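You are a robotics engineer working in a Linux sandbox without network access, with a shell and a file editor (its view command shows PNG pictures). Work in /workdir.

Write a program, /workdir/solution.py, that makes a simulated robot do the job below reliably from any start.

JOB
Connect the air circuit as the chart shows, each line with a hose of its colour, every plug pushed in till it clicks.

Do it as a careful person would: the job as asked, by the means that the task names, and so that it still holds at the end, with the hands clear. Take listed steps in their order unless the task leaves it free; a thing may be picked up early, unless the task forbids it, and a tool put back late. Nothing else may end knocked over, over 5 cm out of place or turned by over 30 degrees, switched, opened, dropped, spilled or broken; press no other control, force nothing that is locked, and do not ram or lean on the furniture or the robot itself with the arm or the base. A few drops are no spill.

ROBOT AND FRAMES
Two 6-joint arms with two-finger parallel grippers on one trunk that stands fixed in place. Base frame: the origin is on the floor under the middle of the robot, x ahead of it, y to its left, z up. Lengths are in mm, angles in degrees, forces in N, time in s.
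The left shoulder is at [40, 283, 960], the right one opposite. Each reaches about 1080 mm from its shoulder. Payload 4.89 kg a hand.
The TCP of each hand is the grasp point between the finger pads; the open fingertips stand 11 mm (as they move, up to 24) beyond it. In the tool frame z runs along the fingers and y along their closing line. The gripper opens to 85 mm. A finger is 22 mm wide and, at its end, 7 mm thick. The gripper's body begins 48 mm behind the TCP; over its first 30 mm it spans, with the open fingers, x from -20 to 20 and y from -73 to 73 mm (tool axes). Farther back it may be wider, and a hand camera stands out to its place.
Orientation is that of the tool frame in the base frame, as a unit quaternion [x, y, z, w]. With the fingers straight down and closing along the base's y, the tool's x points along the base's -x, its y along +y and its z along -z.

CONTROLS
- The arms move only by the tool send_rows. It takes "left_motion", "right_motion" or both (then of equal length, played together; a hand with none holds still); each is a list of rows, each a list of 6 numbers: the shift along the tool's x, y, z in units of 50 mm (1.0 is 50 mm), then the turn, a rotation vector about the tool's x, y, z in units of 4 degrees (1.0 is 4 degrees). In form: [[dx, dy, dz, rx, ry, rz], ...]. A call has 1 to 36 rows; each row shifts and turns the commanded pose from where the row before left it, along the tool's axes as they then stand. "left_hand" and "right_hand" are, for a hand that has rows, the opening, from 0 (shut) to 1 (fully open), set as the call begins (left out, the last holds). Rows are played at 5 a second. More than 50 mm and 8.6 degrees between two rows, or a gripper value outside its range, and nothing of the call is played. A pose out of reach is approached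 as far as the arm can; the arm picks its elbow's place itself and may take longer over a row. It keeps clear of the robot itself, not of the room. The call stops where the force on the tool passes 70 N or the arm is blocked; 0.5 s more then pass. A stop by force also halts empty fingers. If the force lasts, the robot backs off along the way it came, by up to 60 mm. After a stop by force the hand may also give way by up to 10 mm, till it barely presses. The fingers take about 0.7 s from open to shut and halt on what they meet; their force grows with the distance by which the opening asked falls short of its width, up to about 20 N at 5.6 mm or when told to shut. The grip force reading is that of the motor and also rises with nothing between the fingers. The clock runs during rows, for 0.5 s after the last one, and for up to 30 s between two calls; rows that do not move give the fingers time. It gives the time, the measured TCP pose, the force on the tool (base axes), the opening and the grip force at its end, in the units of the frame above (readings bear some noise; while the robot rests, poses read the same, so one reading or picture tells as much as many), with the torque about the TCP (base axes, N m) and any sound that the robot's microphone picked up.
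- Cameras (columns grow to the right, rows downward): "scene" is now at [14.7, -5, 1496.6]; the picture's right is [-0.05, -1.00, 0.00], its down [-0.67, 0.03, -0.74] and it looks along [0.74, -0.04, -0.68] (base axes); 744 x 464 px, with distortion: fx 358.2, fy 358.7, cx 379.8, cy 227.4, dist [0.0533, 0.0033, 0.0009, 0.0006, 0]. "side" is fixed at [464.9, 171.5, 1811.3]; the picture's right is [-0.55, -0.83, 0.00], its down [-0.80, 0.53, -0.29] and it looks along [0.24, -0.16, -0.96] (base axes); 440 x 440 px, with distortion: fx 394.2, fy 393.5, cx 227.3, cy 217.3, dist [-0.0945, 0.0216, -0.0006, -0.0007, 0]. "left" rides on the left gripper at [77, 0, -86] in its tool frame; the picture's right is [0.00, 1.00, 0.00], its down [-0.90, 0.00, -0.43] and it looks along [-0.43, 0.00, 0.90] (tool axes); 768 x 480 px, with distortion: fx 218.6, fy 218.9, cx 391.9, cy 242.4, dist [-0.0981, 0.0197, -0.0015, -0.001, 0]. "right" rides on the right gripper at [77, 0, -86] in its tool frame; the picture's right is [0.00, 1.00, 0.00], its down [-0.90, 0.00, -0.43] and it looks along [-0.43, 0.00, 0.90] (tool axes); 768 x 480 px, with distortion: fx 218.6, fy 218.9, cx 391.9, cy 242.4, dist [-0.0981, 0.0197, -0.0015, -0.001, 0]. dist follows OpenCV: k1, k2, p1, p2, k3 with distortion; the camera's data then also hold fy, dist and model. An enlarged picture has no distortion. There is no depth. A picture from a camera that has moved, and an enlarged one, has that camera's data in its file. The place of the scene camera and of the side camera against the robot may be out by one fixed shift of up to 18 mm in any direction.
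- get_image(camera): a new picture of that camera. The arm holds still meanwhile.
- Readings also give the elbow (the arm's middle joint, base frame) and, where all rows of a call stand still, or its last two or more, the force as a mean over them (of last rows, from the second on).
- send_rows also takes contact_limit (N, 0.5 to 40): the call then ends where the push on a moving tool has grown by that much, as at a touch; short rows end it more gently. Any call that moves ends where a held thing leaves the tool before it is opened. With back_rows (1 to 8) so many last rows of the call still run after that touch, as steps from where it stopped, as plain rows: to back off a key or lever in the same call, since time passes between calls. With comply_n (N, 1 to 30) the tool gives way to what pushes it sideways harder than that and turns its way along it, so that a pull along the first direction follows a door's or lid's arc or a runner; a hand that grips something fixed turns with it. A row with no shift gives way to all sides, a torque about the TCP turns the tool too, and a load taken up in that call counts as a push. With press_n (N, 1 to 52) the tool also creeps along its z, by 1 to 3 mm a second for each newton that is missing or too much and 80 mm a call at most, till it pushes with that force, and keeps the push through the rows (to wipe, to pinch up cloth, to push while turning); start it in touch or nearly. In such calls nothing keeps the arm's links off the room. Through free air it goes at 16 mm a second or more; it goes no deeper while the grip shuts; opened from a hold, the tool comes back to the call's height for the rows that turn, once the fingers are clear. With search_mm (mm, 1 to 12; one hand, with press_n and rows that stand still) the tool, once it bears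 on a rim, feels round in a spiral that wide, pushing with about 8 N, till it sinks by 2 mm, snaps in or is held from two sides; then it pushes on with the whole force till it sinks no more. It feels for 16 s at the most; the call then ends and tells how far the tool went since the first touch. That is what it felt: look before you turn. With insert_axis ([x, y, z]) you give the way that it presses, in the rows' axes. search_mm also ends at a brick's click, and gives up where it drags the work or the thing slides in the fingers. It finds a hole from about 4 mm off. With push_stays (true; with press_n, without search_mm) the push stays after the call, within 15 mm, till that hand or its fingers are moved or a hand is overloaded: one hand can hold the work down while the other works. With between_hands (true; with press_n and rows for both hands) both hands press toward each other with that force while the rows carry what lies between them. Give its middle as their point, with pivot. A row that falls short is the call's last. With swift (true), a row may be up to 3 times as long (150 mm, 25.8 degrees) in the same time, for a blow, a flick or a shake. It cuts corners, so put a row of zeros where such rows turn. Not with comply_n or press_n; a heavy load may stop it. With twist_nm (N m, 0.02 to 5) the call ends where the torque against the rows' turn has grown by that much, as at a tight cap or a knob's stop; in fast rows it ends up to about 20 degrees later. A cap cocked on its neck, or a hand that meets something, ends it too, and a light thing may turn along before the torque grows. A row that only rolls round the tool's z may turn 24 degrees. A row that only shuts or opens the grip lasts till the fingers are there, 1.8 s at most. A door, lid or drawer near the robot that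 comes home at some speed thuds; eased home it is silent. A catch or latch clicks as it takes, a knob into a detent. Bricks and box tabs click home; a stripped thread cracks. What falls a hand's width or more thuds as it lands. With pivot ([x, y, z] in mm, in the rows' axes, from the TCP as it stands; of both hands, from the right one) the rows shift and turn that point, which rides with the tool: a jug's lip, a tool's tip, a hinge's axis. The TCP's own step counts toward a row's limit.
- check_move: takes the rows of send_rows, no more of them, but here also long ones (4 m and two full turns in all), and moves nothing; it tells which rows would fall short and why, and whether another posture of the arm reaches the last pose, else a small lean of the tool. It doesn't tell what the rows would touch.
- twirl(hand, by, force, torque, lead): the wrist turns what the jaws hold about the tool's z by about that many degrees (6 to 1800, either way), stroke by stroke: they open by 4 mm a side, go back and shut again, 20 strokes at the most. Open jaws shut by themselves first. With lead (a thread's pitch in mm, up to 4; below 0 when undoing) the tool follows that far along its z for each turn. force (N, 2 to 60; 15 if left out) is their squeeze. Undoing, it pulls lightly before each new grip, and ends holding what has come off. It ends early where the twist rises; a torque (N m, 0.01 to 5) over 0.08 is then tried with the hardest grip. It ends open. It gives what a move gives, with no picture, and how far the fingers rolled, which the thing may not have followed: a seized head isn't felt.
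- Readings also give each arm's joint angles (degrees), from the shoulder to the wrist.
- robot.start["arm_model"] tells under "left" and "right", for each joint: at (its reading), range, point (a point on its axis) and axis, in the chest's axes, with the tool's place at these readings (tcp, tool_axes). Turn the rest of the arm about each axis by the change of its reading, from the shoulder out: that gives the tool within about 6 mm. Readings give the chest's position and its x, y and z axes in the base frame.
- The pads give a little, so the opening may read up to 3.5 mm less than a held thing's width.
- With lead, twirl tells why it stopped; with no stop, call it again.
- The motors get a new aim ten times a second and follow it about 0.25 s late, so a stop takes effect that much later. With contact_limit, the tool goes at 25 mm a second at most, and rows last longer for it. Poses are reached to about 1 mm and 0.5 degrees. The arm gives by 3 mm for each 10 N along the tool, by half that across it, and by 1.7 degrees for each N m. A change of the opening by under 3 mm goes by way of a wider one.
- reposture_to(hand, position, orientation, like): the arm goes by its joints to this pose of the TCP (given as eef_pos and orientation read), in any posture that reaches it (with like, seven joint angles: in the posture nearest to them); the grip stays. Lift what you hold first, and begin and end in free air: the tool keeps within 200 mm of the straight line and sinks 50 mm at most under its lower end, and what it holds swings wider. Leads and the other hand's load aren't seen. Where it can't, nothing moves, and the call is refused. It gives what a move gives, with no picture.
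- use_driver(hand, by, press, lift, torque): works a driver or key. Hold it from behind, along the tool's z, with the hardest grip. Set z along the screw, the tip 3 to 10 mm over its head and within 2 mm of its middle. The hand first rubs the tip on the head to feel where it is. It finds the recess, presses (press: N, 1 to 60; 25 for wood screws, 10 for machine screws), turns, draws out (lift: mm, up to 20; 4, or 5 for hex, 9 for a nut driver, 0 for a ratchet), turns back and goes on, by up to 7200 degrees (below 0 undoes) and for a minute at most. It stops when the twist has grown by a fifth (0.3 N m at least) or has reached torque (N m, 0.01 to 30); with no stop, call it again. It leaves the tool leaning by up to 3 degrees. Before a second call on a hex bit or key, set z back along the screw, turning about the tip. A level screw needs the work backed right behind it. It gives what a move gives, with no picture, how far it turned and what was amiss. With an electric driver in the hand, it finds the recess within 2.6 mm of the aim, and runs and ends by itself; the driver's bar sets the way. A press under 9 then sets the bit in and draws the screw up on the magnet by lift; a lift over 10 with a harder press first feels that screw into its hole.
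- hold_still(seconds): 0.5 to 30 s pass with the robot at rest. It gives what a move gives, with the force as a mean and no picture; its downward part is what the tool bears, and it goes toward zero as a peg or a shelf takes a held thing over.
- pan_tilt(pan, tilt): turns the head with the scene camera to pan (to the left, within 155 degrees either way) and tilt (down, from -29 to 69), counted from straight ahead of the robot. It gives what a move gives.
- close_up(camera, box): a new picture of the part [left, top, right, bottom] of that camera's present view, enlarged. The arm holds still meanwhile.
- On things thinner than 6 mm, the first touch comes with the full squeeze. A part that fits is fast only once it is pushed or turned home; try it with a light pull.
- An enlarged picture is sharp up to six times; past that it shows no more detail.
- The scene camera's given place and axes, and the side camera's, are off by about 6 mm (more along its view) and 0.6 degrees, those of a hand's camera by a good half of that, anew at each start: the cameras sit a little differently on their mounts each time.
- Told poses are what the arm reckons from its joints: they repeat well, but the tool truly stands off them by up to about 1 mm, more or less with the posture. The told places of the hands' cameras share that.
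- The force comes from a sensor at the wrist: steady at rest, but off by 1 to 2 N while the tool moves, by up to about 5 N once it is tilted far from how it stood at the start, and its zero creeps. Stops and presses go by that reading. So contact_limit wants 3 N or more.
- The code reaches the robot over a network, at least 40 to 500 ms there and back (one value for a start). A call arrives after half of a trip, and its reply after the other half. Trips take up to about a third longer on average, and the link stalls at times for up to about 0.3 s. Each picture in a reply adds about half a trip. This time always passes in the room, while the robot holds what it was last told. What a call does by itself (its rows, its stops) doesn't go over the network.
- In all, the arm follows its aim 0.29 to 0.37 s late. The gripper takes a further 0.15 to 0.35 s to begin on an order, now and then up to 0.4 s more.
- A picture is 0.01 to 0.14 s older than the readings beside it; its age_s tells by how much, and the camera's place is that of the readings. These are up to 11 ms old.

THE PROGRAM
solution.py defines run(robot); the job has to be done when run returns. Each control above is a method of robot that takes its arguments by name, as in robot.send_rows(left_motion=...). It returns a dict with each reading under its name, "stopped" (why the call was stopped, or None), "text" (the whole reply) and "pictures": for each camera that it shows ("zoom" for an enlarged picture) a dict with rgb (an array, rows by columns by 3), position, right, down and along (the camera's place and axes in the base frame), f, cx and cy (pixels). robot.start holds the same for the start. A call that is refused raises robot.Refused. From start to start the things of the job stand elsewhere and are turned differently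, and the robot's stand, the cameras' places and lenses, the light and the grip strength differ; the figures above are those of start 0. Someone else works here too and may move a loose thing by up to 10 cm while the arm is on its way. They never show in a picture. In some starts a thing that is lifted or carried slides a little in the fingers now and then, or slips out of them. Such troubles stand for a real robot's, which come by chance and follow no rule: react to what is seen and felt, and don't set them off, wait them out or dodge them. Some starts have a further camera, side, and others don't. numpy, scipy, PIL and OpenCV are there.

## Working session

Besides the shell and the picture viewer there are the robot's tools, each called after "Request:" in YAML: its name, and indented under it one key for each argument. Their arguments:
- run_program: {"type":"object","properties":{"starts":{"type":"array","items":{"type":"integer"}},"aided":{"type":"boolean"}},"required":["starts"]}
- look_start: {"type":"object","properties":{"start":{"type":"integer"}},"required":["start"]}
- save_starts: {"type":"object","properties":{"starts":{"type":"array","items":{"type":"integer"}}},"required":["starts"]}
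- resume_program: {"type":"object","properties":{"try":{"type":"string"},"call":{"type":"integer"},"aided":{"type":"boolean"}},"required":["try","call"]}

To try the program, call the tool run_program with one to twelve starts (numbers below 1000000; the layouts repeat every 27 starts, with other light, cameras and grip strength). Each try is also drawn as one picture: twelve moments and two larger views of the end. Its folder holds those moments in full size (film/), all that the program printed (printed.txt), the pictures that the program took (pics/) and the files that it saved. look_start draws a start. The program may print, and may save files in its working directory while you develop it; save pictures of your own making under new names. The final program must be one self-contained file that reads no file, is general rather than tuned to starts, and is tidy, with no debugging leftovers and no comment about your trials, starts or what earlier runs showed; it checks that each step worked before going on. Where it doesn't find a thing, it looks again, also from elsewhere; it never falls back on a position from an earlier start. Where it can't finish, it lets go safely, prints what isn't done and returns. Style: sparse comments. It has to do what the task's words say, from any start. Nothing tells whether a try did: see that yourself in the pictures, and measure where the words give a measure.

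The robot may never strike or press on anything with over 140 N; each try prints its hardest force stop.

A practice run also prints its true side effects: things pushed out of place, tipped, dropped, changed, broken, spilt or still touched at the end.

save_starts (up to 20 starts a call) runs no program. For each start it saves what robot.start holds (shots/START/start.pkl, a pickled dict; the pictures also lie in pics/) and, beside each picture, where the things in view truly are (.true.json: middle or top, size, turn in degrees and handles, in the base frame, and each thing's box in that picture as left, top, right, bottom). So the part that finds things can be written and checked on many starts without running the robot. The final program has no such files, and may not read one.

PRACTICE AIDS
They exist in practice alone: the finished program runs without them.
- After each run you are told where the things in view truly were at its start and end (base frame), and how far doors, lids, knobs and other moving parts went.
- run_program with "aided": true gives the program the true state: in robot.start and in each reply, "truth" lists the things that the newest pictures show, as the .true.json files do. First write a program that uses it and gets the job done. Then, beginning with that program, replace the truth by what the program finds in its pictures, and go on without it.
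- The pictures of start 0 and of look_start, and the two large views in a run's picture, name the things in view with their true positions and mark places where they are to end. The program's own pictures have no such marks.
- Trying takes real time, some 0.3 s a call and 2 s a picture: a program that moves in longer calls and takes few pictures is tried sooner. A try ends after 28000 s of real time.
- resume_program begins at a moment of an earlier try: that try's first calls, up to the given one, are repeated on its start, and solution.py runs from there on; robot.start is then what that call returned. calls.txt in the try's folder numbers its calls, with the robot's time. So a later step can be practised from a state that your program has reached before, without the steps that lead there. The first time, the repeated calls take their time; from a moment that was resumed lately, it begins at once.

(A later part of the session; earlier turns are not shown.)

```bash
cd /workdir; cat src/e_job.py; cat dev/debug.py dev/offline.py dev/mont.py
```

```text
# ---------------------------------------------------------------- the job

PORT_GROUPS = ([0, 1, 2, 3], [4, 5, 6, 7], [8, 9])
TRAVEL_HEIGHT, CARRY_HEIGHT = 130.0, 66.0  # of the held point, over the bench
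MOST_MOVES = 60


def around(point, x, y, z=0.0):
    return point + lattice([-x, x], [-y, y], [-z, z])


class Job:
    def __init__(self, robot):
        self.link = Link(robot)
        self.arms = [Arm(self.link, hand) for hand in HANDS]
        self.rail = self.seen_rail = self.scene = self.grey = None
        self.lines, self.hoses = [], []
        self.seated = {}
        self.setbacks, self.misses = [], []

    # ------------------------------------------------------------ getting about

    def rise(self, arm):
        floor = (self.rail.table if self.rail else BENCH_HEIGHT) + TRAVEL_HEIGHT
        return arm.stance + stance(UP * max(0.0, floor - arm.stance[2]), 0)

    def travel(self, arm, goal, **options):
        """Takes an empty hand to the goal, over the top of everything."""
        start = self.rise(arm)
        over = goal + stance(UP * max(0.0, self.rail.table + TRAVEL_HEIGHT - goal[2]), 0)
        arm.move(start, over, goal, **options)
        if np.linalg.norm(arm.pose()[0] - arm.aim) > 12:
            arm.sync()
            raise Trouble(f"the {arm.hand} hand does not reach its place")

    def park(self, arm):
        goal = stance([450, 520 * arm.side, 1000], 0)
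        if np.linalg.norm(arm.stance - goal) > 5:
            arm.steer_by(HOLD)
            arm.move(self.rise(arm), goal)

    # ------------------------------------------------------------ first looks

    def scene_close_up(self, points):
        return self.link.close_up("scene", self.scene.project(points), self.scene)

    def locate_rail(self):
        for head in (None, (0, 42), (20, 42), (-20, 42), (0, 30), (0, 55)):
            if head:
                self.link.call("pan_tilt", pan=head[0], tilt=head[1])
            self.scene = self.link.picture("scene")
            for valve in valve_candidates(self.scene)[:3]:
                rail, match = find_rail(self.scene_close_up(around(valve, 65, 410, 40)), valve)
                if match > 0.5 and self.scene.shows(rail.world(lattice([-250, 0], [-550, 550], [-PORT_HEIGHT]))).all():
                    self.rail = self.seen_rail = rail
                    return
        raise Trouble("the valves were not found")

    def locate_chart(self):
        for y, half in ((0, 260), (30, 230), (0, 330), (100, 280), (-100, 280), (0, 420)):
            view = self.scene_close_up(self.rail.world(np.vstack([lattice([150], [y - half, y + half], [-40]),
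                                                                  lattice([330], [y - half, y + half], [260])])))
            self.lines = read_chart(view, view.scale(self.rail.world([290, 0, 100])))
            if self.lines:
                return
        self.lines = []
        raise Trouble("the chart could not be read")

    def calibrate(self, arm):
        """Corrects the hand's camera by the sight of its fingers over the bench."""
        best = 0.4
        for x, y in ((-260, 250), (-240, 420), (-260, 80)):
            self.travel(arm, stance(self.rail.world([x, y * arm.side, 110]), self.rail.yaw),
                        opening=FULL_OPENING, rest=3)
            view = arm.look(lattice([-14, 14], [-56, 56], [0]), in_tool=True)
            lens, match = fit_mount(view.placed(arm.told.pos, arm.told.axes))
            if match > best:
                best, arm.lens = match, arm.told.placed(lens.pos, lens.axes)
            if match > 0.65:
                return

    def look_at_ports(self, arm, lookout, ports):
        self.travel(arm, lookout, opening=FULL_OPENING, rest=3)
        ys = PORT_Y[ports]
        return arm.look(self.rail.world(lattice([-40, 25], [ys.min() - 35, ys.max() + 35], [-15, 15])))

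    def measure_ports(self, arm):
        """Finds the mouths of the ports that this arm reaches, as its own camera sees them."""
        for ports in PORT_GROUPS[::arm.side]:
            near = [port for port in ports if arm.slack(self.rail.port(port, SEATED), self.rail.yaw, LEAN) > 20]
            for back, aside in ((25, 0), (45, 15), (10, -15)) if near else ():
                lookout = stance(self.rail.world([-back, PORT_Y[near].mean() + aside, 46]), self.rail.yaw, LEAN)
                rail, match = fit_ports(self.look_at_ports(arm, lookout, ports), self.rail, ports)
                if match > 0.7:
                    arm.mouths.update({port: rail.port(port) for port in near})
                    arm.lookouts.append((lookout, ports, rail))
                    break

    def prepare(self):
        for arm in self.arms:
            self.park(arm)
        self.locate_rail()
        self.locate_chart()
        for arm in self.arms:
            self.calibrate(arm)
            self.measure_ports(arm)
            self.park(arm)
        found = [(PORT_Y[port], mouth) for arm in self.arms for port, mouth in arm.mouths.items()]
        if len({y for y, _ in found}) < len(PORT_Y):
            raise Trouble("not all ports were found within reach")
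        way, origin = np.polyfit(*zip(*found), 1)
        self.rail = Rail(origin, yaw_of(way) - 90)

    # ------------------------------------------------------------ surveying the hoses

    def scene_sight(self):
        """The bench in the scene camera's pictures, which are lined up by the rail."""
        strips = np.linspace(BENCH[2], BENCH[3], 4)
        view = mosaic([self.scene_close_up(self.seen_rail.world(lattice([BENCH[0] - 10, 60], [a, b], [-PORT_HEIGHT, 10])))
                       for a, b in zip(strips, strips[1:])])
        axes = turn(self.rail.yaw - self.seen_rail.yaw)
        return Sight(view.placed(self.rail.origin + axes @ (view.pos - self.seen_rail.origin), axes @ view.axes), self.rail)

    def seated_plugs(self):
        return [seated_plug(self.rail, port, colour) for port, colour in self.seated.items()]

    def trace(self, sight):
        self.hoses = [hose for colour in COLOURS for hose in sight.find_hoses(
            colour, [plug for plug in self.seated_plugs() if plug.colour == colour],
            [hose for hose in self.hoses if hose.colour == colour])]

    def survey(self):
        sight = self.scene_sight()
        doubts = {plug.port for plug in self.seated_plugs() if "pop" in self.link.heard or not sight.shows_seated(plug)}
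        self.link.heard = ""
        if doubts:
            self.inspect(doubts)
            sight = self.scene_sight()
        self.trace(sight)

    # ------------------------------------------------------------ taking hold

    def overlook(self, arm, grasp, opening):
        """A sight of the place of a grasp from straight above, or as nearly as the arm reaches."""
        point = grasp[:3] + 205 * UP + tool_axes(grasp[3]) @ (HOLD - arm.lens.pos)
        while arm.slack(point, grasp[3]) < 20:
            point -= 10 * heading(arm.pan(point))
        self.travel(arm, stance(point, grasp[3]), opening=opening, rest=3)
        sight = Sight(arm.look(grasp[:3] + lattice([-65, 65], [-65, 65], [0]) @ turn(grasp[3]).T), self.rail)
        self.grey = sight.grey
        return sight

    @staticmethod
    def check_room(top, point, yaw, along, own, reach):
        """No other hose may lie between or under the fingers."""
        across = np.r_[np.arange(own, reach), -np.arange(own, reach)]
        spots = point + lattice(np.arange(*along), across, [0]) @ turn(yaw).T
        if sample(top.any, top.view.project(spots)).sum() > 20:
            raise Trouble("another hose is in the fingers' way")

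    def hover(self, arm, grasp):
        self.travel(arm, grasp - stance(55 * finger_way(*grasp[3:]), 0), rest=3)
        arm.settle(0.8)

    def aim_at_plug(self, move, top):
        """The plug's pose, from the sight above and a second one from between the fingers."""
        arm, colour = move.arm, move.hose.colour
        plugs = [plug for plug in top.find_plugs(colour, self.rail.table + SLEEVE_RADIUS)
                 if np.linalg.norm(plug.pos - move.plug.pos) < 30 and abs(wrap(plug.yaw - move.plug.yaw)) < 45]
        if not plugs:
            raise Trouble("the plug is not where it was seen")
        plug = min(plugs, key=lambda p: np.linalg.norm(p.pos - move.plug.pos))
        self.check_room(top, plug.pos, plug.yaw, (-18, 14), 9.5, 21)
        yaw = move.grasp[3] + wrap(plug.yaw - move.plug.yaw)
        self.hover(arm, stance(plug.pos, yaw, move.grasp[4]))
        near = Sight(arm.look(around(plug.pos, 22, 22, 10)), self.rail, top.grey)
        shots = [sight.sleeve_shot(colour, plug) for sight in (top, near)]
        sight_line = (plug.pos - top.view.pos) / (plug.pos - top.view.pos)[2]
        guesses = [plug.pose() + np.r_[rise * sight_line, 0, pitch] for rise in range(-2, 36, 2) for pitch in (-14, 0, 14)]
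        x = max(guesses, key=lambda g: outline_contrast(*shots[1], g, 7))
        x, _ = fit_outline(shots, x, (10, 6, 4, 3), (5, 5, 3, 10, 4), 0.025)
        if outline_contrast(*shots[1], x, 4) < 0.1:
            raise Trouble("the plug was not made out from near")
        x[2] = max(x[2], self.rail.table + SLEEVE_RADIUS)
        return stance(x[:3], yaw + wrap(x[3] - plug.yaw), move.grasp[4]), x[4]

    def aim_at_hose(self, move, top):
        point, yaw = np.r_[move.grasp[:2], self.rail.table + HOSE_RADIUS], move.grasp[3]
        trials = lattice(np.arange(-14, 14.1, 0.5), np.arange(-30, 31, 3))
        centres = point + trials[:, :1] * heading(yaw + 90)
        axes = np.stack([heading(yaw + trials[:, 1]), heading(yaw + trials[:, 1] + 90)], 1)
        inside, beside = (sample(top.own[move.hose.colour], top.view.project(
            centres[:, None] + lattice(np.arange(-12, 13, 3), across) @ axes)).mean(1) for across in ([-2, 0, 2], [-4.5, 4.5]))
        k = (inside - 0.6 * beside - 0.01 * np.abs(trials[:, 0])).argmax()
        if inside[k] < 0.7:
            raise Trouble("the hose is not where it was seen")
        return stance(centres[k] + 2 * UP, yaw + trials[k, 1])

    def descend(self, arm, grasp, short=2.0):
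        if not arm.try_move(grasp, step=5, rest=2, contact_limit=8) and arm.stance[2] > grasp[2] + short:
            raise Trouble("the fingers came down on something")

    def take(self, move, planner):
        """Closes the fingers on the plug or hose. Gives the angle by which it points up."""
        arm, pitch = move.arm, 0.0
        top = self.overlook(arm, move.grasp, move.opening)
        if move.plug:
            grasp, pitch = self.aim_at_plug(move, top)
        else:
            grasp = self.aim_at_hose(move, top)
            self.check_room(top, grasp[:3], grasp[3], (-13, 14), 5.5, 17)
            self.hover(arm, grasp)
        if finger_gaps(grasp[None, :3], grasp[None, 3], grasp[4], move.opening, planner.fixed)[0] < -1:
            raise Trouble("the rail is in the fingers' way")
        self.descend(arm, grasp)
        low, high = (12.5, 17) if move.plug else (2, 9)
        if not low < arm.grip(0) < high:
            raise Trouble(f"the fingers closed on {arm.width():.1f} mm")
        move.grasp = grasp
        return pitch

    def rake(self, move):
        """Draws a hose away from the rail with the shut fingers."""
        arm = move.arm
        top = self.overlook(arm, stance(move.grasp[:3] - 20 * heading(self.rail.yaw), self.rail.yaw), 0.0)
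        start = rake_stance(self.rail, self.aim_at_hose(move, top)[:3])
        self.hover(arm, start)
        self.descend(arm, start, 7.0)
        arm.try_move(arm.stance - stance(RAKE_STROKE * heading(self.rail.yaw), 0), step=10, contact_limit=8)

    def sleeve_in_hand(self, arm, colour, guess):
        """The pose of the held sleeve, in a frame in which it lies level at the origin if held as meant."""
        axes = tool_axes(0, LEAN)
        view = arm.look(around(HOLD, 20, 25, 12), in_tool=True)
        view = view.placed(axes @ (view.pos - HOLD), axes @ view.axes)
        shot = colour_scores(view.rgb, self.grey, 1.2)[colour], sleeve_outline(view, guess)
        trials = guess + lattice(np.arange(-14, 14.1, 1), [0], [0], [0], [-16, -8, 0, 8, 16])
        x = max(trials, key=lambda g: outline_contrast(*shot, g, 6) - 0.002 * np.abs(g - guess).sum())
        x, _ = fit_outline([shot], x, (9, 5, 4, 3), (8, 2, 0.05, 2, 2), 0.02, guess)
        if outline_contrast(*shot, x, 4) < 0.1:
            raise Trouble("the plug is not seen in the fingers")
        return x

    # ------------------------------------------------------------ carrying

    @staticmethod
    def holds(move):
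        return move.arm.width() > (10 if move.plug else 1.5)

    def carry(self, move, *stances):
        arrived = move.arm.try_move(*stances, step=15, rest=2, contact_limit=7)
        if not self.holds(move):
            raise Trouble("it slipped out of the fingers")
        if not arrived:
            raise Snag("the hose is held back")

    def lifted(self, arm, goal):
        """The first stance of a carry: up, and a little toward the goal, so that the hose stays slack."""
        way = (goal - arm.stance)[:3] * (1, 1, 0)
        way *= min(1, 15 / (np.linalg.norm(way) + 1))
        if self.rail.local(arm.stance[:3])[0] > -80:
            way = -5 * heading(self.rail.yaw)
        return stance(np.r_[(arm.stance[:3] + way)[:2], self.rail.table + CARRY_HEIGHT], *arm.stance[3:])

    def lay_down(self, move, goal):
        over = goal + stance(UP * (self.rail.table + CARRY_HEIGHT - goal[2]), 0)
        self.carry(move, self.lifted(move.arm, goal), over)
        move.arm.try_move(goal + stance(UP, 0), step=5, contact_limit=6)

    def put_back(self, move, goals):
        for goal in goals:
            with contextlib.suppress(Trouble):
                if self.holds(move):
                    self.lay_down(move, goal)
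                return

    def let_go(self, arm, opening):
        arm.steer_by(HOLD)
        for wider in (0, 15, 0):
            arm.grip(opening + wider)
            depth = max(self.rail.table + CARRY_HEIGHT - arm.stance[2], 15)
            if arm.try_move(arm.stance - stance(depth * finger_way(*arm.stance[3:]), 0), step=10, contact_limit=9):
                return

    # ------------------------------------------------------------ plugging in

    def facing(self, arm, port, x, lean=LEAN, z=0.0):
        return stance(arm.mouths[port] + x * heading(self.rail.yaw) + z * UP, self.rail.yaw, lean)

    def clicks(self, action, *stances, **options):
        before = self.link.heard.count("snap")
        action(*stances, **options)
        return self.link.heard.count("snap") > before

    def push_home(self, arm, port, lean):
        """Pushes a plug whose stem is in the port until it clicks."""
        for beyond in (2.5, 4.0, 5.5, 7.0):
            if self.clicks(arm.move, self.facing(arm, port, SEATED + beyond, lean), step=1.5, rest=2):
                return True
            if np.linalg.norm(arm.read("force")) > 16:
                break
        return False

    def feel_home(self, arm):
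        """Lets a plug that bears on the port's rim feel for the hole."""
        axis = (heading(self.rail.yaw) @ arm.aim_axes).tolist()
        clicked = self.clicks(arm.play, [STILL] * 5, press_n=12, search_mm=4, insert_axis=axis)
        arm.sync()
        return clicked

    def connect(self, move, pitch):
        arm, port, colour = move.arm, move.port, move.hose.colour
        taken = self.sleeve_in_hand(arm, colour, np.array([0, 0, 0, 0, pitch]))
        lean = LEAN - pitch
        gate = self.facing(arm, port, -90, lean, CARRY_HEIGHT - PORT_HEIGHT)
        self.carry(move, self.lifted(arm, gate), gate, self.facing(arm, port, -52, lean, 20), self.facing(arm, port, -44, lean))
        for _ in range(3):
            held = self.sleeve_in_hand(arm, colour, taken)
            tilt = held[4] - taken[4]
            lean = LEAN - pitch - (tilt if abs(tilt) > 3 else 0)
            if not -7 < held[0] < 4 or abs(lean - LEAN) > 14:
                raise Trouble("the plug sits badly in the fingers")
            arm.steer_by(HOLD + tool_axes(0, LEAN).T @ [held[0], held[1] / 2, 0])
            arm.move(self.facing(arm, port, -33.5, lean), step=6, rest=3)
            arm.settle()
            entered = arm.try_move(self.facing(arm, port, -23, lean), step=1.5, rest=1, contact_limit=7)
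            if self.holds(move) and (self.push_home(arm, port, lean) if entered else self.feel_home(arm)):
                self.seated[port] = colour
                return
            arm.move(arm.stance - stance((self.rail.local(arm.stance[:3])[0] + 44) * heading(self.rail.yaw), 0), step=4, rest=2)
            if not self.holds(move):
                raise Trouble("it slipped out of the fingers")
        self.misses.append((arm, port))
        raise Trouble(f"the plug does not go into {PORT_NAMES[port]}")

    def make(self, move, planner):
        arm, holding = move.arm, False
        try:
            if move.rakes:
                self.setbacks.append(rake_stance(self.rail, move.grasp[:3])[:3])
                self.rake(move)
            else:
                pitch = self.take(move, planner)
                holding = True
                if move.port is None:
                    self.lay_down(move, move.goal)
                else:
                    self.connect(move, pitch)
        except Trouble as trouble:
            print(f"Trying anew, since {trouble}.")
            snagged = isinstance(trouble, Snag)
            if snagged or not holding:
                self.setbacks.append(move.grasp[:3])
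            if holding:
                self.put_back(move, [move.grasp] * 2 if snagged else [planner.free_spot(move, arm.stance), move.grasp])
        if arm.stance[2] < self.rail.table + 100:
            self.let_go(arm, move.opening)
        self.park(arm)

    # ------------------------------------------------------------ checking

    def seat_depth(self, view, rail, port):
        """Where along the port's axis the sleeve of its plug stands, or None without one."""
        pose = np.r_[rail.port(port, SEATED), rail.yaw, 0]
        shot = Sight(view, self.rail).sleeve_shot(self.seated[port], seated_plug(rail, port, None))
        xs = np.arange(-16, 3, 0.25)
        contrasts = [outline_contrast(*shot, pose + np.r_[x * heading(rail.yaw), 0, 0], 2) for x in xs]
        return SEATED + xs[np.argmax(contrasts)] if max(contrasts) > 0.12 else None

    def reseat(self, arm, port, x):
        grasp = self.facing(arm, port, x - 1)
        self.travel(arm, grasp + stance(50 * UP, 0), opening=PLUG_OPENING, rest=3)
        arm.settle()
        try:
            self.descend(arm, grasp)
            if 12.5 < arm.grip(0) < 17:
                arm.move(self.facing(arm, port, SEATED + 2), step=1.5, rest=2)
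        except Trouble as trouble:
            print(f"Trying anew, since {trouble}.")
        self.let_go(arm, PLUG_OPENING)

    def inspect(self, ports):
        """Looks at these plugs from near and pushes in those that stand out. Gives those not seen to be home."""
        ports = set(ports)
        for arm in self.arms:
            for lookout, group, rail in arm.lookouts:
                for attempt in range(4):
                    due = [port for port in group if port in ports and port in arm.mouths]
                    if not due:
                        break
                    view = self.look_at_ports(arm, lookout, group)
                    for port in due:
                        x = self.seat_depth(view, rail, port)
                        if x is None:
                            del self.seated[port]
                        if x is None or x > SEATED - 1.5:
                            ports.remove(port)
                        elif attempt < 3:
                            self.reseat(arm, port, x)
            self.park(arm)
        return ports

    # ------------------------------------------------------------ the whole

    def missing(self):
        return [f"{colour} from {PORT_NAMES[a]} to {PORT_NAMES[b]}" for colour, a, b in self.lines
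                if a not in self.seated or b not in self.seated]

    def work(self):
        self.prepare()
        for _ in range(MOST_MOVES):
            if not self.missing():
                for port in self.inspect(self.seated):
                    print(f"Not done: the plug in {PORT_NAMES[port]} stands out.")
                if not self.missing():
                    return
            self.survey()
            planner = Planner(self, self.hoses)
            move = planner.best_move()
            if move is None:
                raise Trouble("no hose can be taken")
            self.make(move, planner)


def run(robot):
    job = Job(robot)
    try:
        job.work()
    except Trouble as trouble:
        print(f"Stopped, since {trouble}.")
    for line in job.missing():
        print(f"Not done: {line}.")


# ---- development logging
import pickle, traceback, time as _time
np.set_printoptions(precision=1, suppress=True, linewidth=170)
import builtins
def _out(*a):
    with open('log.txt','a') as f: builtins.print(*a,file=f)
def print(*a):
    _out('!!',*a); builtins.print(*a)
def _log(job,*a):
    _out(f"[{job.link.last['time']:.0f}]",*a)
def _wrap(cls,name,after=None,before=None):
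    f=getattr(cls,name)
    def g(self,*a,**k):
        if before: before(self,*a,**k)
        r=f(self,*a,**k)
        if after: after(self,r,*a,**k)
        return r
    setattr(cls,name,g)
_N=[0]
def _draw(job,r,sight):
    v=sight.view; im=v.rgb[:,:,::-1].copy()
    for k,h in enumerate(job.hoses):
        col=[(255,255,255),(0,255,0),(255,0,255),(255,255,0),(0,128,255)][k%5] if len(h.ends)==2 else (0,0,0)
        for p in v.project(h.line)[::2]: cv2.circle(im,tuple(p.round().astype(int)),1,col,-1)
        for e in h.ends:
            a,b=v.project(e.at([0,45])).round().astype(int); cv2.arrowedLine(im,tuple(a),tuple(b),col,1,tipLength=.2)
    _N[0]+=1
    job._im=(im,v)
    _save(job)
    pickle.dump(dict(view=vars(v),rail=job.rail.pose(),seated=dict(job.seated)),open(f's{_N[0]:02d}.pkl','wb'))
    _log(job,'survey',_N[0],[(h.colour[0],[e.port if e.port is not None else round(e.score,2) for e in h.ends],len(h.line)*5,h.covered) for h in job.hoses])
def _save(job):
    im,v=job._im
    u=v.project(job.rail.world(lattice([-285,70],[-560,620],[-38,20]))).astype(int)
    cv2.imwrite(f's{_N[0]:02d}.png',im[max(0,u[:,1].min()):u[:,1].max(),max(0,u[:,0].min()):u[:,0].max()])
def _move(job,m,planner):
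    _log(job,'MOVE',m.arm.hand,m.hose.colour,'plug' if m.plug else 'rake' if m.rakes else 'hose',job.rail.local(m.grasp[:3]),m.grasp[3:],'->',m.port if m.goal is None else (job.rail.local(m.goal[:3]),m.goal[3:]),'cost',round(float(m.cost)))
    im,v=job._im
    a,b=v.project([m.grasp[:3],m.grasp[:3]-[65,0,0] if m.rakes else job.rail.port(m.port) if m.goal is None else m.goal[:3]]).astype(int)
    cv2.circle(im,tuple(a),14,(0,255,255),1); cv2.line(im,tuple(a),tuple(b),(0,255,255),1); _save(job)
_wrap(Job,'trace',_draw)
_wrap(Job,'make',before=_move)
_wrap(Job,'prepare',lambda j,r:_log(j,'rail',j.rail.pose(),'seen',j.seen_rail.pose(),[(a.hand,sorted(a.mouths),a.lens.pos-a.told.pos,[l[2].pose() for l in a.lookouts]) for a in j.arms]))
_wrap(Job,'aim_at_plug',lambda j,r,m,t:_log(j,'  aim',r[0]-m.grasp,'z',round(r[0][2]-j.rail.table,1),'pitch',round(r[1],1)))
_wrap(Job,'aim_at_hose',lambda j,r,m,t:_log(j,'  aim hose',r-m.grasp))
_wrap(Job,'sleeve_in_hand',lambda j,r,a,c,g:_log(j,'  in hand',r,'w',a.width(),'F',a.read('force')))
_wrap(Job,'push_home',lambda j,r,a,*x:_log(j,'  push',r,'F',a.read('force'),'X',j.rail.local(a.pose()[0]+a.pose()[1]@a.hold)[0].round(1)),lambda j,a,*x:_log(j,'  entered F',a.read('force')))
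def _call(link,r,name,**k):
    extra=[l for l in r['text'].splitlines() if l.startswith('heard')]
    if r.get('stopped') or (extra and extra!=['heard: snap']): _out('     ',name,(r.get('stopped') or '')[:90],extra,[r.get(h+'_force') for h in HANDS if h+'_motion' in k])
_wrap(Link,'call',_call)
_wrap(Job,'seat_depth',lambda j,r,v,rail,p:_log(j,'  seat',p,r))
_wrap(Job,'feel_home',lambda j,r,a:_log(j,'  FEEL',r,a.read('force'),j.link.last['text'][-300:]))
_wrap(Link,'close_up',lambda l,r,c,*a:c!='scene' and cv2.imwrite(f'h{_N[0]:02d}_{l.last["time"]:04.0f}.jpg',r.rgb[:,:,::-1]))
import sys,pickle,time,types
sys.path.insert(0,'/workdir')
src=''.join(open(f'/workdir/src/{n}.py').read() for n in 'a_geom b_see c_arm d_plan e_job'.split())
open('/workdir/dev/sol.py','w').write(src)
from dev.sol import *
import dev.sol as sol
np.set_printoptions(precision=1,suppress=True,linewidth=170)
LINES=[('blue',0,2),('blue',3,5),('yellow',1,4),('red',6,8),('red',7,9)]
def fake(start,rail,seated={}):
    r=types.SimpleNamespace(start=pickle.load(open(f'/workdir/shots/{start%27}/start.pkl','rb')))
    j=Job(r); j.rail=rail; j.lines=LINES; j.seated=dict(seated)
    for a in j.arms: a.mouths={p:rail.port(p) for p in range(10) if a.slack(rail.port(p,SEATED),0.,LEAN)>20}
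    return j
def load(f):
    d=pickle.load(open(f,'rb')); v=View.__new__(View); v.__dict__.update(d['view'])
    return v,Rail(d['rail'][:3],d['rail'][3]),d['seated']
def show(j,m):
    if m is None: return None
    return (m.arm.hand,m.hose.colour,'plug' if m.plug else 'hose',j.rail.local(m.grasp[:3]),m.grasp[3:],m.port if m.goal is None else (j.rail.local(m.goal[:3]),m.goal[3:]),round(float(m.cost),0))
import sys,cv2,numpy as np,os
cols,w=int(sys.argv[1]),int(sys.argv[2]); ims=[]
for f in sys.argv[3:]:
    im=cv2.imread(f)
    if im is None: continue
    im=cv2.resize(im,(w,int(im.shape[0]*w/im.shape[1])),interpolation=cv2.INTER_AREA)
    cv2.putText(im,os.path.basename(f)[:-4],(4,14),0,.5,(0,255,255),1); ims.append(im)
rows=[]
for i in range(0,len(ims),cols):
    r=ims[i:i+cols]; h=max(x.shape[0] for x in r)
    r=[np.pad(x,((0,h-x.shape[0]),(0,0),(0,0))) for x in r]+[np.zeros((h,w,3),np.uint8)]*(cols-len(r))
    rows.append(np.hstack(r))
cv2.imwrite('/workdir/v/a.png',np.vstack(rows))
```

```bash
cd /workdir; for s in 0 6; do echo == $s; cut -c1-170 runs/012_start$s/log.txt | grep -v "in hand\|entered\|push " | head -90; done
```

```text
== 0
[52] rail [854.6 -70.5 778.7   0. ] seen [856.4 -81.  791.2   0.6] [('left', [0, 1, 2, 3, 4, 5, 6], array([-2.9, -1.9,  2.1]), [array([853.9, -70.5, 778.6,  -0.2]), array
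[52] survey 1 [('b', [1.22, 1.25], 300, 0), ('b', [1.23, 1.22], 305, 1), ('y', [1.24, 1.06], 300, 0), ('r', [1.22, 1.25], 305, 5), ('r', [1.24, 1.24], 305, 7)]
[52] MOVE left yellow rake [-26.5 303.8 -35. ] [-114.4    0. ] -> None cost 474
[62]   aim hose [-5.   2.3  2.   3.   0. ]
[84] survey 2 [('b', [1.25, 1.25], 300, 0), ('b', [1.23, 1.23], 305, 2), ('y', [1.24, 1.23], 305, 0), ('r', [1.23, 1.25], 305, 8), ('r', [1.22, 1.25], 305, 6)]
[84] MOVE right red plug [-138.9  -18.6  -31. ] [94.3 15. ] -> 7 cost 499
[100]   aim [-1.6 -1.2 -0.   0.7  0. ] z 7.0 pitch 1.3
[135] survey 3 [('b', [1.25, 1.25], 300, 0), ('b', [1.23, 1.21], 305, 5), ('y', [1.25, 1.24], 305, 0), ('r', [7, 1.24], 325, 4), ('r', [1.13, 1.24], 305, 8)]
[135] MOVE right red plug [-120.1 -327.5  -31. ] [-75.3  15. ] -> 9 cost -480
[150]   aim [ 2.1 -1.3  0.2  1.9  0. ] z 7.2 pitch 1.5
      send_rows stopped in row 6 (right hand): the force on the tool changed by as much as was asked; the  [] [[0.4, -0.7, 0.1]]
      send_rows stopped in row 5 (right hand): it sank and bears again, or is held from two sides; the com ['heard: snap'] [[-1.0, -1.2, 1.2]]
[179]   FEEL True [-1.  -1.2  1.2] st touch: [6.9, -0.1, 1.0]
chest position: [-0.0, -0.0, 959.9]
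chest axes: [[1.0, 0.0001, 0.0], [-0.0001, 1.0, 0.0], [0.0, 0.0, 1.0]]
head pan, tilt: [-2.8, 42.5]
heard: snap
stopped in row 5 (right hand): it sank and bears again, or is held from two sides; the commanded pose is now the measured one
[188] survey 4 [('b', [1.25, 1.24], 300, 0), ('b', [1.23, 1.23], 305, 4), ('y', [1.24, 1.23], 305, 0), ('r', [7, 9], 360, 3), ('r', [1.13, 1.25], 305, 7)]
[188] MOVE left yellow rake [-44.3 364.4 -35. ] [-126.3    0. ] -> None cost 514
[196]   aim hose [-5.2  3.8  2.   0.   0. ]
      send_rows stopped in row 13 (left hand): the force on the tool changed by as much as was asked; the  [] [[-1.1, 0.8, 1.6]]
[218] survey 5 [('b', [1.25, 1.25], 305, 0), ('b', [1.23, 1.24], 305, 4), ('y', [1.25, 1.17], 300, 0), ('r', [7, 9], 360, 3), ('r', [1.13, 1.25], 305, 10)]
[218] MOVE right red rake [-44.1 -14.  -35. ] [114.1   0. ] -> None cost 642
[228]   aim hose [-5.5 -2.5  2.  -3.   0. ]
      send_rows stopped in row 14 (right hand): the force on the tool changed by as much as was asked; the [] [[-0.4, -1.0, 4.6]]
[251] survey 6 [('b', [1.25, 1.25], 305, 0), ('b', [1.24, 1.24], 305, 2), ('y', [1.25, 1.18], 300, 0), ('r', [9, 7], 360, 3), ('r', [1.25, 1.25], 305, 4)]
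[251] MOVE left red plug [-149.7  273.7  -31. ] [113.  15.] -> 6 cost 620
[268]   aim [-7.   0.2  1.3  4.8  0. ] z 8.3 pitch 7.6
[314] survey 7 [('b', [1.24, 1.25], 305, 0), ('b', [0.96, 1.24], 305, 2), ('y', [0.96, 1.25], 305, 0), ('r', [9, 7], 360, 3), ('r', [6, 1.25], 295, 0)]
[314] MOVE right red hose [-113.3  -18.7  -33. ] [-92.   0.] -> (array([-152. ,  -18.7,  -31. ]), array([-92.,   0.])) cost -237
[322]   aim hose [-5.   0.2  0.   0.   0. ]
[352] survey 8 [('b', [1.22, 1.25], 305, 0), ('b', [1.14, 1.23], 305, 4), ('y', [1.23, 1.25], 305, 0), ('r', [9, 7], 360, 3), ('r', [6, 1.25], 305, 0)]
[352] MOVE right red plug [-161.3  -80.5  -31. ] [-97.6  15. ] -> 8 cost -377
[366]   aim [ 0.4 -2.8 -0.   1.4  0. ] z 7.0 pitch 1.6
[407] survey 9 [('b', [1.25, 1.22], 305, 0), ('b', [1.22, 1.24], 305, 4), ('y', [1.25, 1.25], 305, 0), ('r', [7, 9], 360, 3), ('r', [8, 6], 340, 0)]
[407] MOVE left blue plug [-73.9 500.6 -31. ] [86.1 15. ] -> 0 cost 487
[422]   aim [-8.2  2.6 -0.  -2.3  0. ] z 7.0 pitch 1.0
[466] survey 10 [('b', [0, 1.25], 335, 0), ('b', [1.23, 1.23], 305, 4), ('y', [1.25, 1.25], 305, 1), ('r', [9, 7], 360, 3), ('r', [8, 6], 340, 0)]
[466] MOVE left blue plug [-93.4 123.3 -31. ] [-54.4  15. ] -> 2 cost -328
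!! Trying anew, since another hose is in the fingers' way.
[480] survey 11 [('b', [0, 1.23], 335, 0), ('b', [1.21, 1.24], 305, 4), ('y', [1.24, 1.25], 305, 1), ('r', [7, 9], 360, 3), ('r', [8, 6], 340, 0)]
[480] MOVE left blue hose [-149.1  204.2  -33. ] [-63.   0.] -> (array([-177. ,  204.2,  -31. ]), array([-63.,   0.])) cost -245
[489]   aim hose [-4. -2.  0.  0.  0.]
[516] survey 12 [('b', [0, 1.23], 335, 0), ('b', [1.22, 1.23], 305, 4), ('y', [1.24, 1.25], 305, 1), ('r', [7, 9], 360, 3), ('r', [8, 6], 340, 0)]
[516] MOVE left blue plug [-142.1  113.   -31. ] [-70.5  15. ] -> 2 cost -477
[531]   aim [-4.2 -2.2 -0.   3.2  0. ] z 7.0 pitch 1.5
[572] survey 13 [('b', [0, 2], 350, 0), ('b', [1.21, 1.23], 305, 4), ('y', [1.25, 1.25], 305, 2), ('r', [7, 9], 360, 3), ('r', [8, 6], 340, 0)]
[572] MOVE left yellow plug [-75.3  68.4 -31. ] [-102.6   15. ] -> 4 cost 566
[585]   aim [-3.6 -1.7 -0.   5.5  0. ] z 7.0 pitch 1.7
[626] survey 14 [('b', [0, 2], 350, 0), ('b', [0.95, 1.24], 305, 4), ('y', [4, 0.98], 325, 2), ('r', [7, 9], 360, 3), ('r', [8, 6], 340, 0)]
[626] MOVE left yellow hose [-126.7  129.2  -33. ] [106.2   0. ] -> (array([-77. ,  89.2, -31. ]), array([106.2,   0. ])) cost -238
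[634]   aim hose [0.5 0.1 0.  3.  0. ]
[667] survey 15 [('b', [2, 0], 350, 0), ('b', [0.9, 1.23], 305, 4), ('y', [4, 1.0], 295, 2), ('r', [7, 9], 360, 3), ('r', [8, 6], 340, 0)]
[667] MOVE left yellow hose [-92.7 246.2 -33. ] [107.   0.] -> (array([-77. , 206.2, -31. ]), array([107.,   0.])) cost -244
[675]   aim hose [-12.   -3.7   0.   -9.    0. ]
[706] survey 16 [('b', [2, 0], 335, 0), ('b', [0.95, 1.24], 305, 4), ('y', [1.15, 4], 300, 1), ('r', [7, 9], 360, 3), ('r', [8, 6], 340, 0)]
[706] MOVE left yellow hose [-57.2 261.  -33. ] [-39.3   0. ] -> (array([-77., 221., -31.]), array([-39.3,   0. ])) cost -245
!! Trying anew, since the hose is not where it was seen.
[720] survey 17 [('b', [2, 0], 335, 0), ('b', [0.94, 1.23], 305, 4), ('y', [1.15, 4], 300, 1), ('r', [7, 9], 360, 3), ('r', [8, 6], 340, 0)]
[720] MOVE left yellow hose [-48.1 156.9 -33. ] [-102.1    0. ] -> (array([-77. , 116.9, -31. ]), array([-102.1,    0. ])) cost -234
!! Trying anew, since the hose is not where it was seen.
[733] survey 18 [('b', [2, 0], 335, 0), ('b', [0.94, 1.23], 305, 4), ('y', [1.14, 4], 300, 1), ('r', [7, 9], 360, 3), ('r', [8, 6], 340, 0)]
[733] MOVE left yellow hose [-40.  249.7 -33. ] [-36.5   0. ] -> (array([-77. , 209.7, -31. ]), array([-36.5,   0. ])) cost -217
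!! Trying anew, since the hose is not where it was seen.
[746] survey 19 [('b', [2, 0], 335, 0), ('b', [0.93, 1.24], 305, 4), ('y', [1.15, 4], 300, 1), ('r', [9, 7], 360, 2), ('r', [8, 6], 340, 0)]
[746] MOVE left yellow hose [-48.7 156.2 -33. ] [78.  0.] -> (array([-77. , 116.2, -31. ]), array([78.,  0.])) cost -91
!! Trying anew, since the hose is not where it was seen.
[759] survey 20 [('b', [2, 0], 335, 0), ('b', [0.94, 1.24], 305, 4), ('y', [4, 1.15], 295, 1), ('r', [7, 9], 360, 3), ('r', [8, 6], 340, 0)]
[759] MOVE left yellow rake [-25.6 227.6 -35. ] [93.  0.] -> None cost -153
!! Trying anew, since the hose is not where it was seen.
[773] survey 21 [('b', [2, 0], 335, 0), ('b', [0.94, 1.23], 305, 4), ('y', [4, 1.15], 300, 1), ('r', [7, 9], 360, 3), ('r', [8, 6], 340, 0)]
[773] MOVE left yellow hose [-35.9 246.8 -33. ] [-41.2   0. ] -> (array([-77. , 206.8, -31. ]), array([-41.2,   0. ])) cost -45
!! Trying anew, since the hose is not where it was seen.
[787] survey 22 [('b', [2, 0], 335, 0), ('b', [0.94, 1.24], 305, 4), ('y', [1.15, 4], 300, 1), ('r', [7, 9], 360, 3), ('r', [8, 6], 340, 0)]
[787] MOVE left yellow hose [-56.9 260.7 -33. ] [-38.3   0. ] -> (array([-77. , 220.7, -31. ]), array([-38.3,   0. ])) cost -96
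!! Trying anew, since the hose is not where it was seen.
[801] survey 23 [('b', [2, 0], 335, 0), ('b', [0.94, 1.23], 305, 4), ('y', [1.15, 4], 300, 1), ('r', [7, 9], 360, 3), ('r', [8, 6], 340, 0)]
[801] MOVE left yellow hose [-56.7 261.4 -33. ] [-40.1   0. ] -> (array([-77. , 221.4, -31. ]), array([-40.1,   0. ])) cost 55
!! Trying anew, since the hose is not where it was seen.
[815] survey 24 [('b', [0, 2], 335, 0), ('b', [0.94, 1.23], 305, 4), ('y', [1.14, 4], 300, 1), ('r', [9, 7], 360, 3), ('r', [8, 6], 340, 0)]
[815] MOVE left yellow hose [-40.2 249.4 -33. ] [-36.3   0. ] -> (array([-77. , 209.4, -31. ]), array([-36.3,   0. ])) cost 82
!! Trying anew, since the hose is not where it was seen.
[828] survey 25 [('b', [2, 0], 335, 0), ('b', [0.93, 1.23], 305, 4), ('y', [1.15, 4], 300, 1), ('r', [7, 9], 360, 3), ('r', [8, 6], 340, 0)]
[828] MOVE left yellow hose [-49.  156.9 -33. ] [-102.1    0. ] -> (array([-77. , 116.9, -31. ]), array([-102.1,    0. ])) cost 62
!! Trying anew, since the hose is not where it was seen.
[842] survey 26 [('b', [2, 0], 335, 0), ('b', [0.94, 1.23], 305, 4), ('y', [1.14, 4], 300, 1), ('r', [7, 9], 360, 3), ('r', [8, 6], 340, 0)]
[842] MOVE left yellow plug [-90.9 286.5 -31. ] [143.2   0. ] -> (array([-77. , 286.5, -31. ]), array([98.2,  0. ])) cost 153
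[860]   aim [ -9.2   1.1   1.3 -18.5   0. ] z 8.3 pitch -10.1
[886] survey 27 [('b', [2, 0], 335, 0), ('b', [0.97, 1.24], 305, 4), ('y', [1.24, 4], 300, 1), ('r', [7, 9], 360, 3), ('r', [8, 6], 340, 0)]
== 6
[52] rail [ 903.3 -120.7  778.6   -0.1] seen [ 901.  -114.1  789.4    0.5] [('left', [0, 1, 2, 3, 4], array([ 1.7, -1.1, -4.2]), [array([ 903.4, -121. ,  778.4,   -0.1]),
[52] survey 1 [('b', [1.25, 1.25], 305, 0), ('b', [1.24, 1.23], 305, 5), ('y', [1.25, 1.25], 305, 5), ('r', [1.25, 1.25], 305, 0), ('r', [1.22, 1.25], 305, 0)]
[52] MOVE left red rake [-41.8 253.8 -35. ] [87.5  0. ] -> None cost 406
[62]   aim hose [-7.   0.3  2.   6.   0. ]
[85] survey 2 [('b', [1.25, 1.25], 305, 0), ('b', [1.24, 1.24], 305, 5), ('y', [1.25, 1.25], 305, 0), ('r', [1.23, 1.25], 305, 0), ('r', [1.24, 1.25], 305, 0)]
[85] MOVE left yellow rake [-38.6 356.  -35. ] [86.  0.] -> None cost 356
[94]   aim hose [-9.5  0.7  2.   9.   0. ]
[116] survey 3 [('b', [1.25, 1.25], 305, 0), ('b', [1.24, 1.25], 305, 5), ('y', [1.25, 1.25], 305, 0), ('r', [1.23, 1.25], 305, 0), ('r', [1.25, 1.25], 305, 0)]
[116] MOVE right red plug [-71.1  39.3 -31. ] [91.8 15. ] -> 7 cost 420
[131]   aim [-2.4  0.1 -0.   0.7  0. ] z 7.0 pitch 0.6
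[173] survey 4 [('b', [1.25, 1.25], 305, 0), ('b', [1.25, 1.21], 305, 2), ('y', [1.25, 1.25], 310, 0), ('r', [1.24, 7], 325, 0), ('r', [1.24, 1.25], 305, 0)]
[173] MOVE right red hose [-118.5 -206.2  -33. ] [107.7   0. ] -> (array([-127. , -166.2,  -31. ]), array([107.7,   0. ])) cost -246
[182]   aim hose [2.4 0.8 0.  0.  0. ]
[215] survey 5 [('b', [1.25, 1.25], 305, 0), ('b', [1.24, 1.24], 305, 0), ('y', [1.25, 1.25], 310, 0), ('r', [7, 1.23], 335, 0), ('r', [1.24, 1.25], 305, 0)]
[215] MOVE right red plug [-121.9 -287.   -31. ] [-64.3  15. ] -> 9 cost -482
[228]   aim [ 2.3 -1.5  0.1  0.9  0. ] z 7.1 pitch 0.7
[268] survey 6 [('b', [1.25, 1.25], 305, 0), ('b', [1.25, 1.24], 305, 1), ('y', [1.25, 1.25], 305, 0), ('r', [9, 7], 350, 0), ('r', [1.24, 1.25], 305, 0)]
[268] MOVE right red rake [-29.7  38.6 -35. ] [108.2   0. ] -> None cost 439
[279]   aim hose [-3.8 -1.2  2.  -3.   0. ]
[302] survey 7 [('b', [1.25, 1.25], 305, 0), ('b', [1.24, 1.24], 305, 1), ('y', [1.24, 1.24], 310, 0), ('r', [9, 7], 350, 0), ('r', [1.25, 1.25], 305, 0)]
[302] MOVE right red plug [-90.  -14.1 -31. ] [-103.2   15. ] -> 8 cost 310
[314]   aim [-1.7 -0.2 -0.   7.   0. ] z 7.0 pitch 0.7
[357] survey 8 [('b', [1.25, 1.25], 305, 0), ('b', [1.24, 1.07], 305, 2), ('y', [1.25, 1.25], 305, 0), ('r', [9, 7], 350, 0), ('r', [8, 1.25], 330, 0)]
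[357] MOVE right red plug [-162.9  113.9  -31. ] [95. 15.] -> 6 cost -470
[371]   aim [-3.  -1.6 -0.  -0.8  0. ] z 7.0 pitch 0.5
[415] survey 9 [('b', [1.25, 1.25], 305, 0), ('b', [1.25, 1.22], 305, 2), ('y', [1.25, 1.25], 310, 0), ('r', [9, 7], 350, 0), ('r', [8, 6], 340, 0)]
[415] MOVE left yellow plug [-108.5  411.8  -31. ] [100.2  15. ] -> 1 cost 354
[427]   aim [-10.1  -2.1  -0.   -3.8   0. ] z 7.0 pitch 0.9
[470] survey 10 [('b', [1.25, 1.25], 305, 0), ('b', [1.24, 1.24], 305, 2), ('y', [1.25, 1], 325, 0), ('r', [9, 7], 350, 0), ('r', [8, 6], 340, 0)]
[470] MOVE left yellow hose [-100.1  145.6  -33. ] [117.1   0. ] -> (array([-152. ,  145.6,  -31. ]), array([117.1,   0. ])) cost -244
[479]   aim hose [-4.9 -2.5  0.   3.   0. ]
[515] survey 11 [('b', [1.25, 1.25], 305, 0), ('b', [1.23, 1.24], 305, 2), ('y', [1.24, 1], 335, 0), ('r', [9, 7], 345, 0), ('r', [8, 6], 340, 0)]
[515] MOVE right yellow plug [-83.9  52.6 -31. ] [-53.9  15. ] -> 4 cost -489
[529]   aim [-3.8 -0.3  0.5  4.3  0. ] z 7.5 pitch 0.8
[569] survey 12 [('b', [1.25, 1.25], 305, 0), ('b', [1.24, 1.23], 305, 2), ('y', [4, 1], 330, 0), ('r', [9, 7], 350, 0), ('r', [8, 6], 340, 0)]
[569] MOVE left blue plug [-181.5  400.4  -31. ] [88.5 15. ] -> 0 cost 388
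[582]   aim [-8.2 -2.9 -0.  -6.1  0. ] z 7.0 pitch 0.2
[623] survey 13 [('b', [0, 1.25], 330, 0), ('b', [1.25, 1.25], 305, 2), ('y', [4, 1], 325, 0), ('r', [9, 7], 350, 0), ('r', [8, 6], 340, 0)]
[623] MOVE left blue plug [-220.9   94.7  -31. ] [-112.4   15. ] -> 2 cost -462
[637]   aim [-4.  -5.1  0.  -0.3  0. ] z 7.0 pitch 0.8
[682] survey 14 [('b', [2, 0], 335, 0), ('b', [1.24, 1.25], 305, 2), ('y', [4, 1], 330, 1), ('r', [9, 7], 350, 0), ('r', [8, 6], 340, 0)]
[682] MOVE right blue plug [ -49.4 -113.9  -31. ] [86.9 15. ] -> 3 cost 601
[698]   aim [ 0.2 -0.1  7.7  3.   0. ] z 14.7 pitch 19.4
      send_rows stopped in row 25 (right hand): the held thing left the tool; the commanded pose is now th [] [[0.2, 0.4, 0.3]]
!! Trying anew, since it slipped out of the fingers.
[730] survey 15 [('b', [2, 0], 335, 0), ('b', [0.85, 1.15], 300, 0), ('y', [4, 1], 340, 3), ('r', [9, 7], 360, 2), ('r', [8, 6], 355, 2)]
[730] MOVE left blue plug [-70.9 166.5 -31. ] [57.3 15. ] -> 3 cost 555
[746]   aim [-9.5 -1.2  2.5 -5.8  0. ] z 9.5 pitch -10.4
[786] survey 16 [('b', [2, 0], 340, 0), ('b', [3, 1.05], 315, 0), ('y', [1, 4], 330, 3), ('r', [9, 7], 365, 2), ('r', [6, 8], 360, 2)]
[786] MOVE right blue hose [-105.3    7.6  -33. ] [-87.9   0. ] -> (array([-127. ,  127.6,  -31. ]), array([-87.9,   0. ])) cost -217
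!! Trying anew, since the hose is not where it was seen.
[803] survey 17 [('b', [2, 0], 335, 0), ('b', [3, 1.04], 315, 0), ('y', [1, 4], 330, 3), ('r', [9, 7], 365, 2), ('r', [8, 6], 360, 2)]
[803] MOVE right blue hose [-102.2   36.9  -33. ] [-97.6   0. ] -> (array([-152. ,  196.9,  -31. ]), array([-97.6,   0. ])) cost -187
!! Trying anew, since the hose is not where it was seen.
[820] survey 18 [('b', [2, 0], 335, 0), ('b', [3, 1.02], 315, 0), ('y', [1, 4], 330, 3), ('r', [9, 7], 365, 2), ('r', [6, 8], 360, 2)]
[820] MOVE right blue hose [-105.3    7.5  -33. ] [-87.9   0. ] -> (array([-177. ,  127.5,  -31. ]), array([-87.9,   0. ])) cost -59
!! Trying anew, since the hose is not where it was seen.
[837] survey 19 [('b', [0, 2], 335, 0), ('b', [3, 1.02], 315, 0), ('y', [1, 4], 330, 3), ('r', [9, 7], 365, 2), ('r', [6, 8], 360, 2)]
[837] MOVE right blue hose [-102.4   36.8  -33. ] [-97.6   0. ] -> (array([-152. ,  196.8,  -31. ]), array([-97.6,   0. ])) cost -37
!! Trying anew, since the hose is not where it was seen.
[854] survey 20 [('b', [0, 2], 335, 0), ('b', [3, 1.02], 315, 0), ('y', [1, 4], 330, 3), ('r', [9, 7], 365, 2), ('r', [6, 8], 360, 2)]
[854] MOVE right blue hose [-104.3    7.5  -33. ] [-86.9   0. ] -> (array([-177. ,  127.5,  -31. ]), array([-86.9,   0. ])) cost 91
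!! Trying anew, since the hose is not where it was seen.
[870] survey 21 [('b', [0, 2], 335, 0), ('b', [3, 1.02], 315, 0), ('y', [1, 4], 330, 3), ('r', [9, 7], 365, 2), ('r', [8, 6], 360, 2)]
[870] MOVE right blue hose [-102.4   36.8  -33. ] [-97.6   0. ] -> (array([-152. ,  196.8,  -31. ]), array([-97.6,   0. ])) cost 113
!! Trying anew, since the hose is not where it was seen.
[887] survey 22 [('b', [0, 2], 335, 0), ('b', [3, 1.02], 315, 0), ('y', [1, 4], 330, 3), ('r', [9, 7], 365, 2), ('r', [6, 8], 360, 2)]
[887] MOVE right blue plug [-101.8 -122.4  -31. ] [-89.5  15. ] -> 5 cost 196
!! Trying anew, since another hose is in the fingers' way.
[904] survey 23 [('b', [0, 2], 335, 0), ('b', [3, 1.02], 315, 0), ('y', [1, 4], 330, 3), ('r', [9, 7], 365, 2), ('r', [6, 8], 360, 2)]
[904] MOVE right blue hose [-105.4    7.4  -33. ] [-87.9   0. ] -> (array([-177. ,  127.4,  -31. ]), array([-87.9,   0. ])) cost 241
!! Trying anew, since the hose is not where it was seen.
[921] survey 24 [('b', [0, 2], 335, 0), ('b', [3, 1.02], 315, 0), ('y', [1, 4], 330, 3), ('r', [9, 7], 365, 2), ('r', [6, 8], 360, 2)]
[921] MOVE right blue hose [-102.4   36.8  -33. ] [-97.6   0. ] -> (array([-152. ,  196.8,  -31. ]), array([-97.6,   0. ])) cost 263
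!! Trying anew, since the hose is not where it was seen.
[938] survey 25 [('b', [2, 0], 335, 0), ('b', [3, 1.02], 315, 0), ('y', [1, 4], 330, 3), ('r', [9, 7], 365, 2), ('r', [8, 6], 360, 2)]
[938] MOVE right blue plug [-101.9 -122.4  -31. ] [-89.6  15. ] -> 5 cost 374
!! Trying anew, since another hose is in the fingers' way.
[954] survey 26 [('b', [0, 2], 335, 0), ('b', [3, 1.05], 315, 0), ('y', [1, 4], 330, 3), ('r', [9, 7], 365, 2), ('r', [6, 8], 360, 2)]
[954] MOVE right blue plug [-101.9 -122.4  -31. ] [-89.  15.] -> 5 cost 502
!! Trying anew, since another hose is in the fingers' way.
[970] survey 27 [('b', [0, 2], 335, 0), ('b', [1.02, 3], 315, 0), ('y', [1, 4], 330, 3), ('r', [9, 7], 365, 2), ('r', [6, 8], 360, 2)]
[970] MOVE right blue plug [-101.8 -122.5  -31. ] [-90.3  15. ] -> 5 cost 637
!! Trying anew, since another hose is in the fingers' way.
[987] survey 28 [('b', [0, 2], 335, 0), ('b', [3, 1.06], 315, 0), ('y', [1, 4], 330, 3), ('r', [9, 7], 365, 2), ('r', [6, 8], 360, 2)]
[987] MOVE right blue plug [-101.9 -122.4  -31. ] [-89.5  15. ] -> 5 cost 796
!! Trying anew, since another hose is in the fingers' way.
[1003] survey 29 [('b', [0, 2], 335, 0), ('b', [3, 1.05], 315, 0), ('y', [1, 4], 330, 3), ('r', [9, 7], 365, 2), ('r', [6, 8], 360, 2)]
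[1003] MOVE right blue plug [-101.8 -122.2  -31. ] [-88.5  15. ] -> 5 cost 955
!! Trying anew, since another hose is in the fingers' way.
```

```bash
cd /workdir; python3 dev/mont.py 2 900 runs/012_start0/s{01,06,09,13,14,16,27,30}.png; cp v/a.png v/b.png; python3 dev/mont.py 2 900 runs/012_start6/s{01,14,15,16}.png runs/012_start20/s{01,05,10,15}.png; ls runs/012_start0/s*.png | tail -1
```

```text
runs/012_start0/s35.png
```

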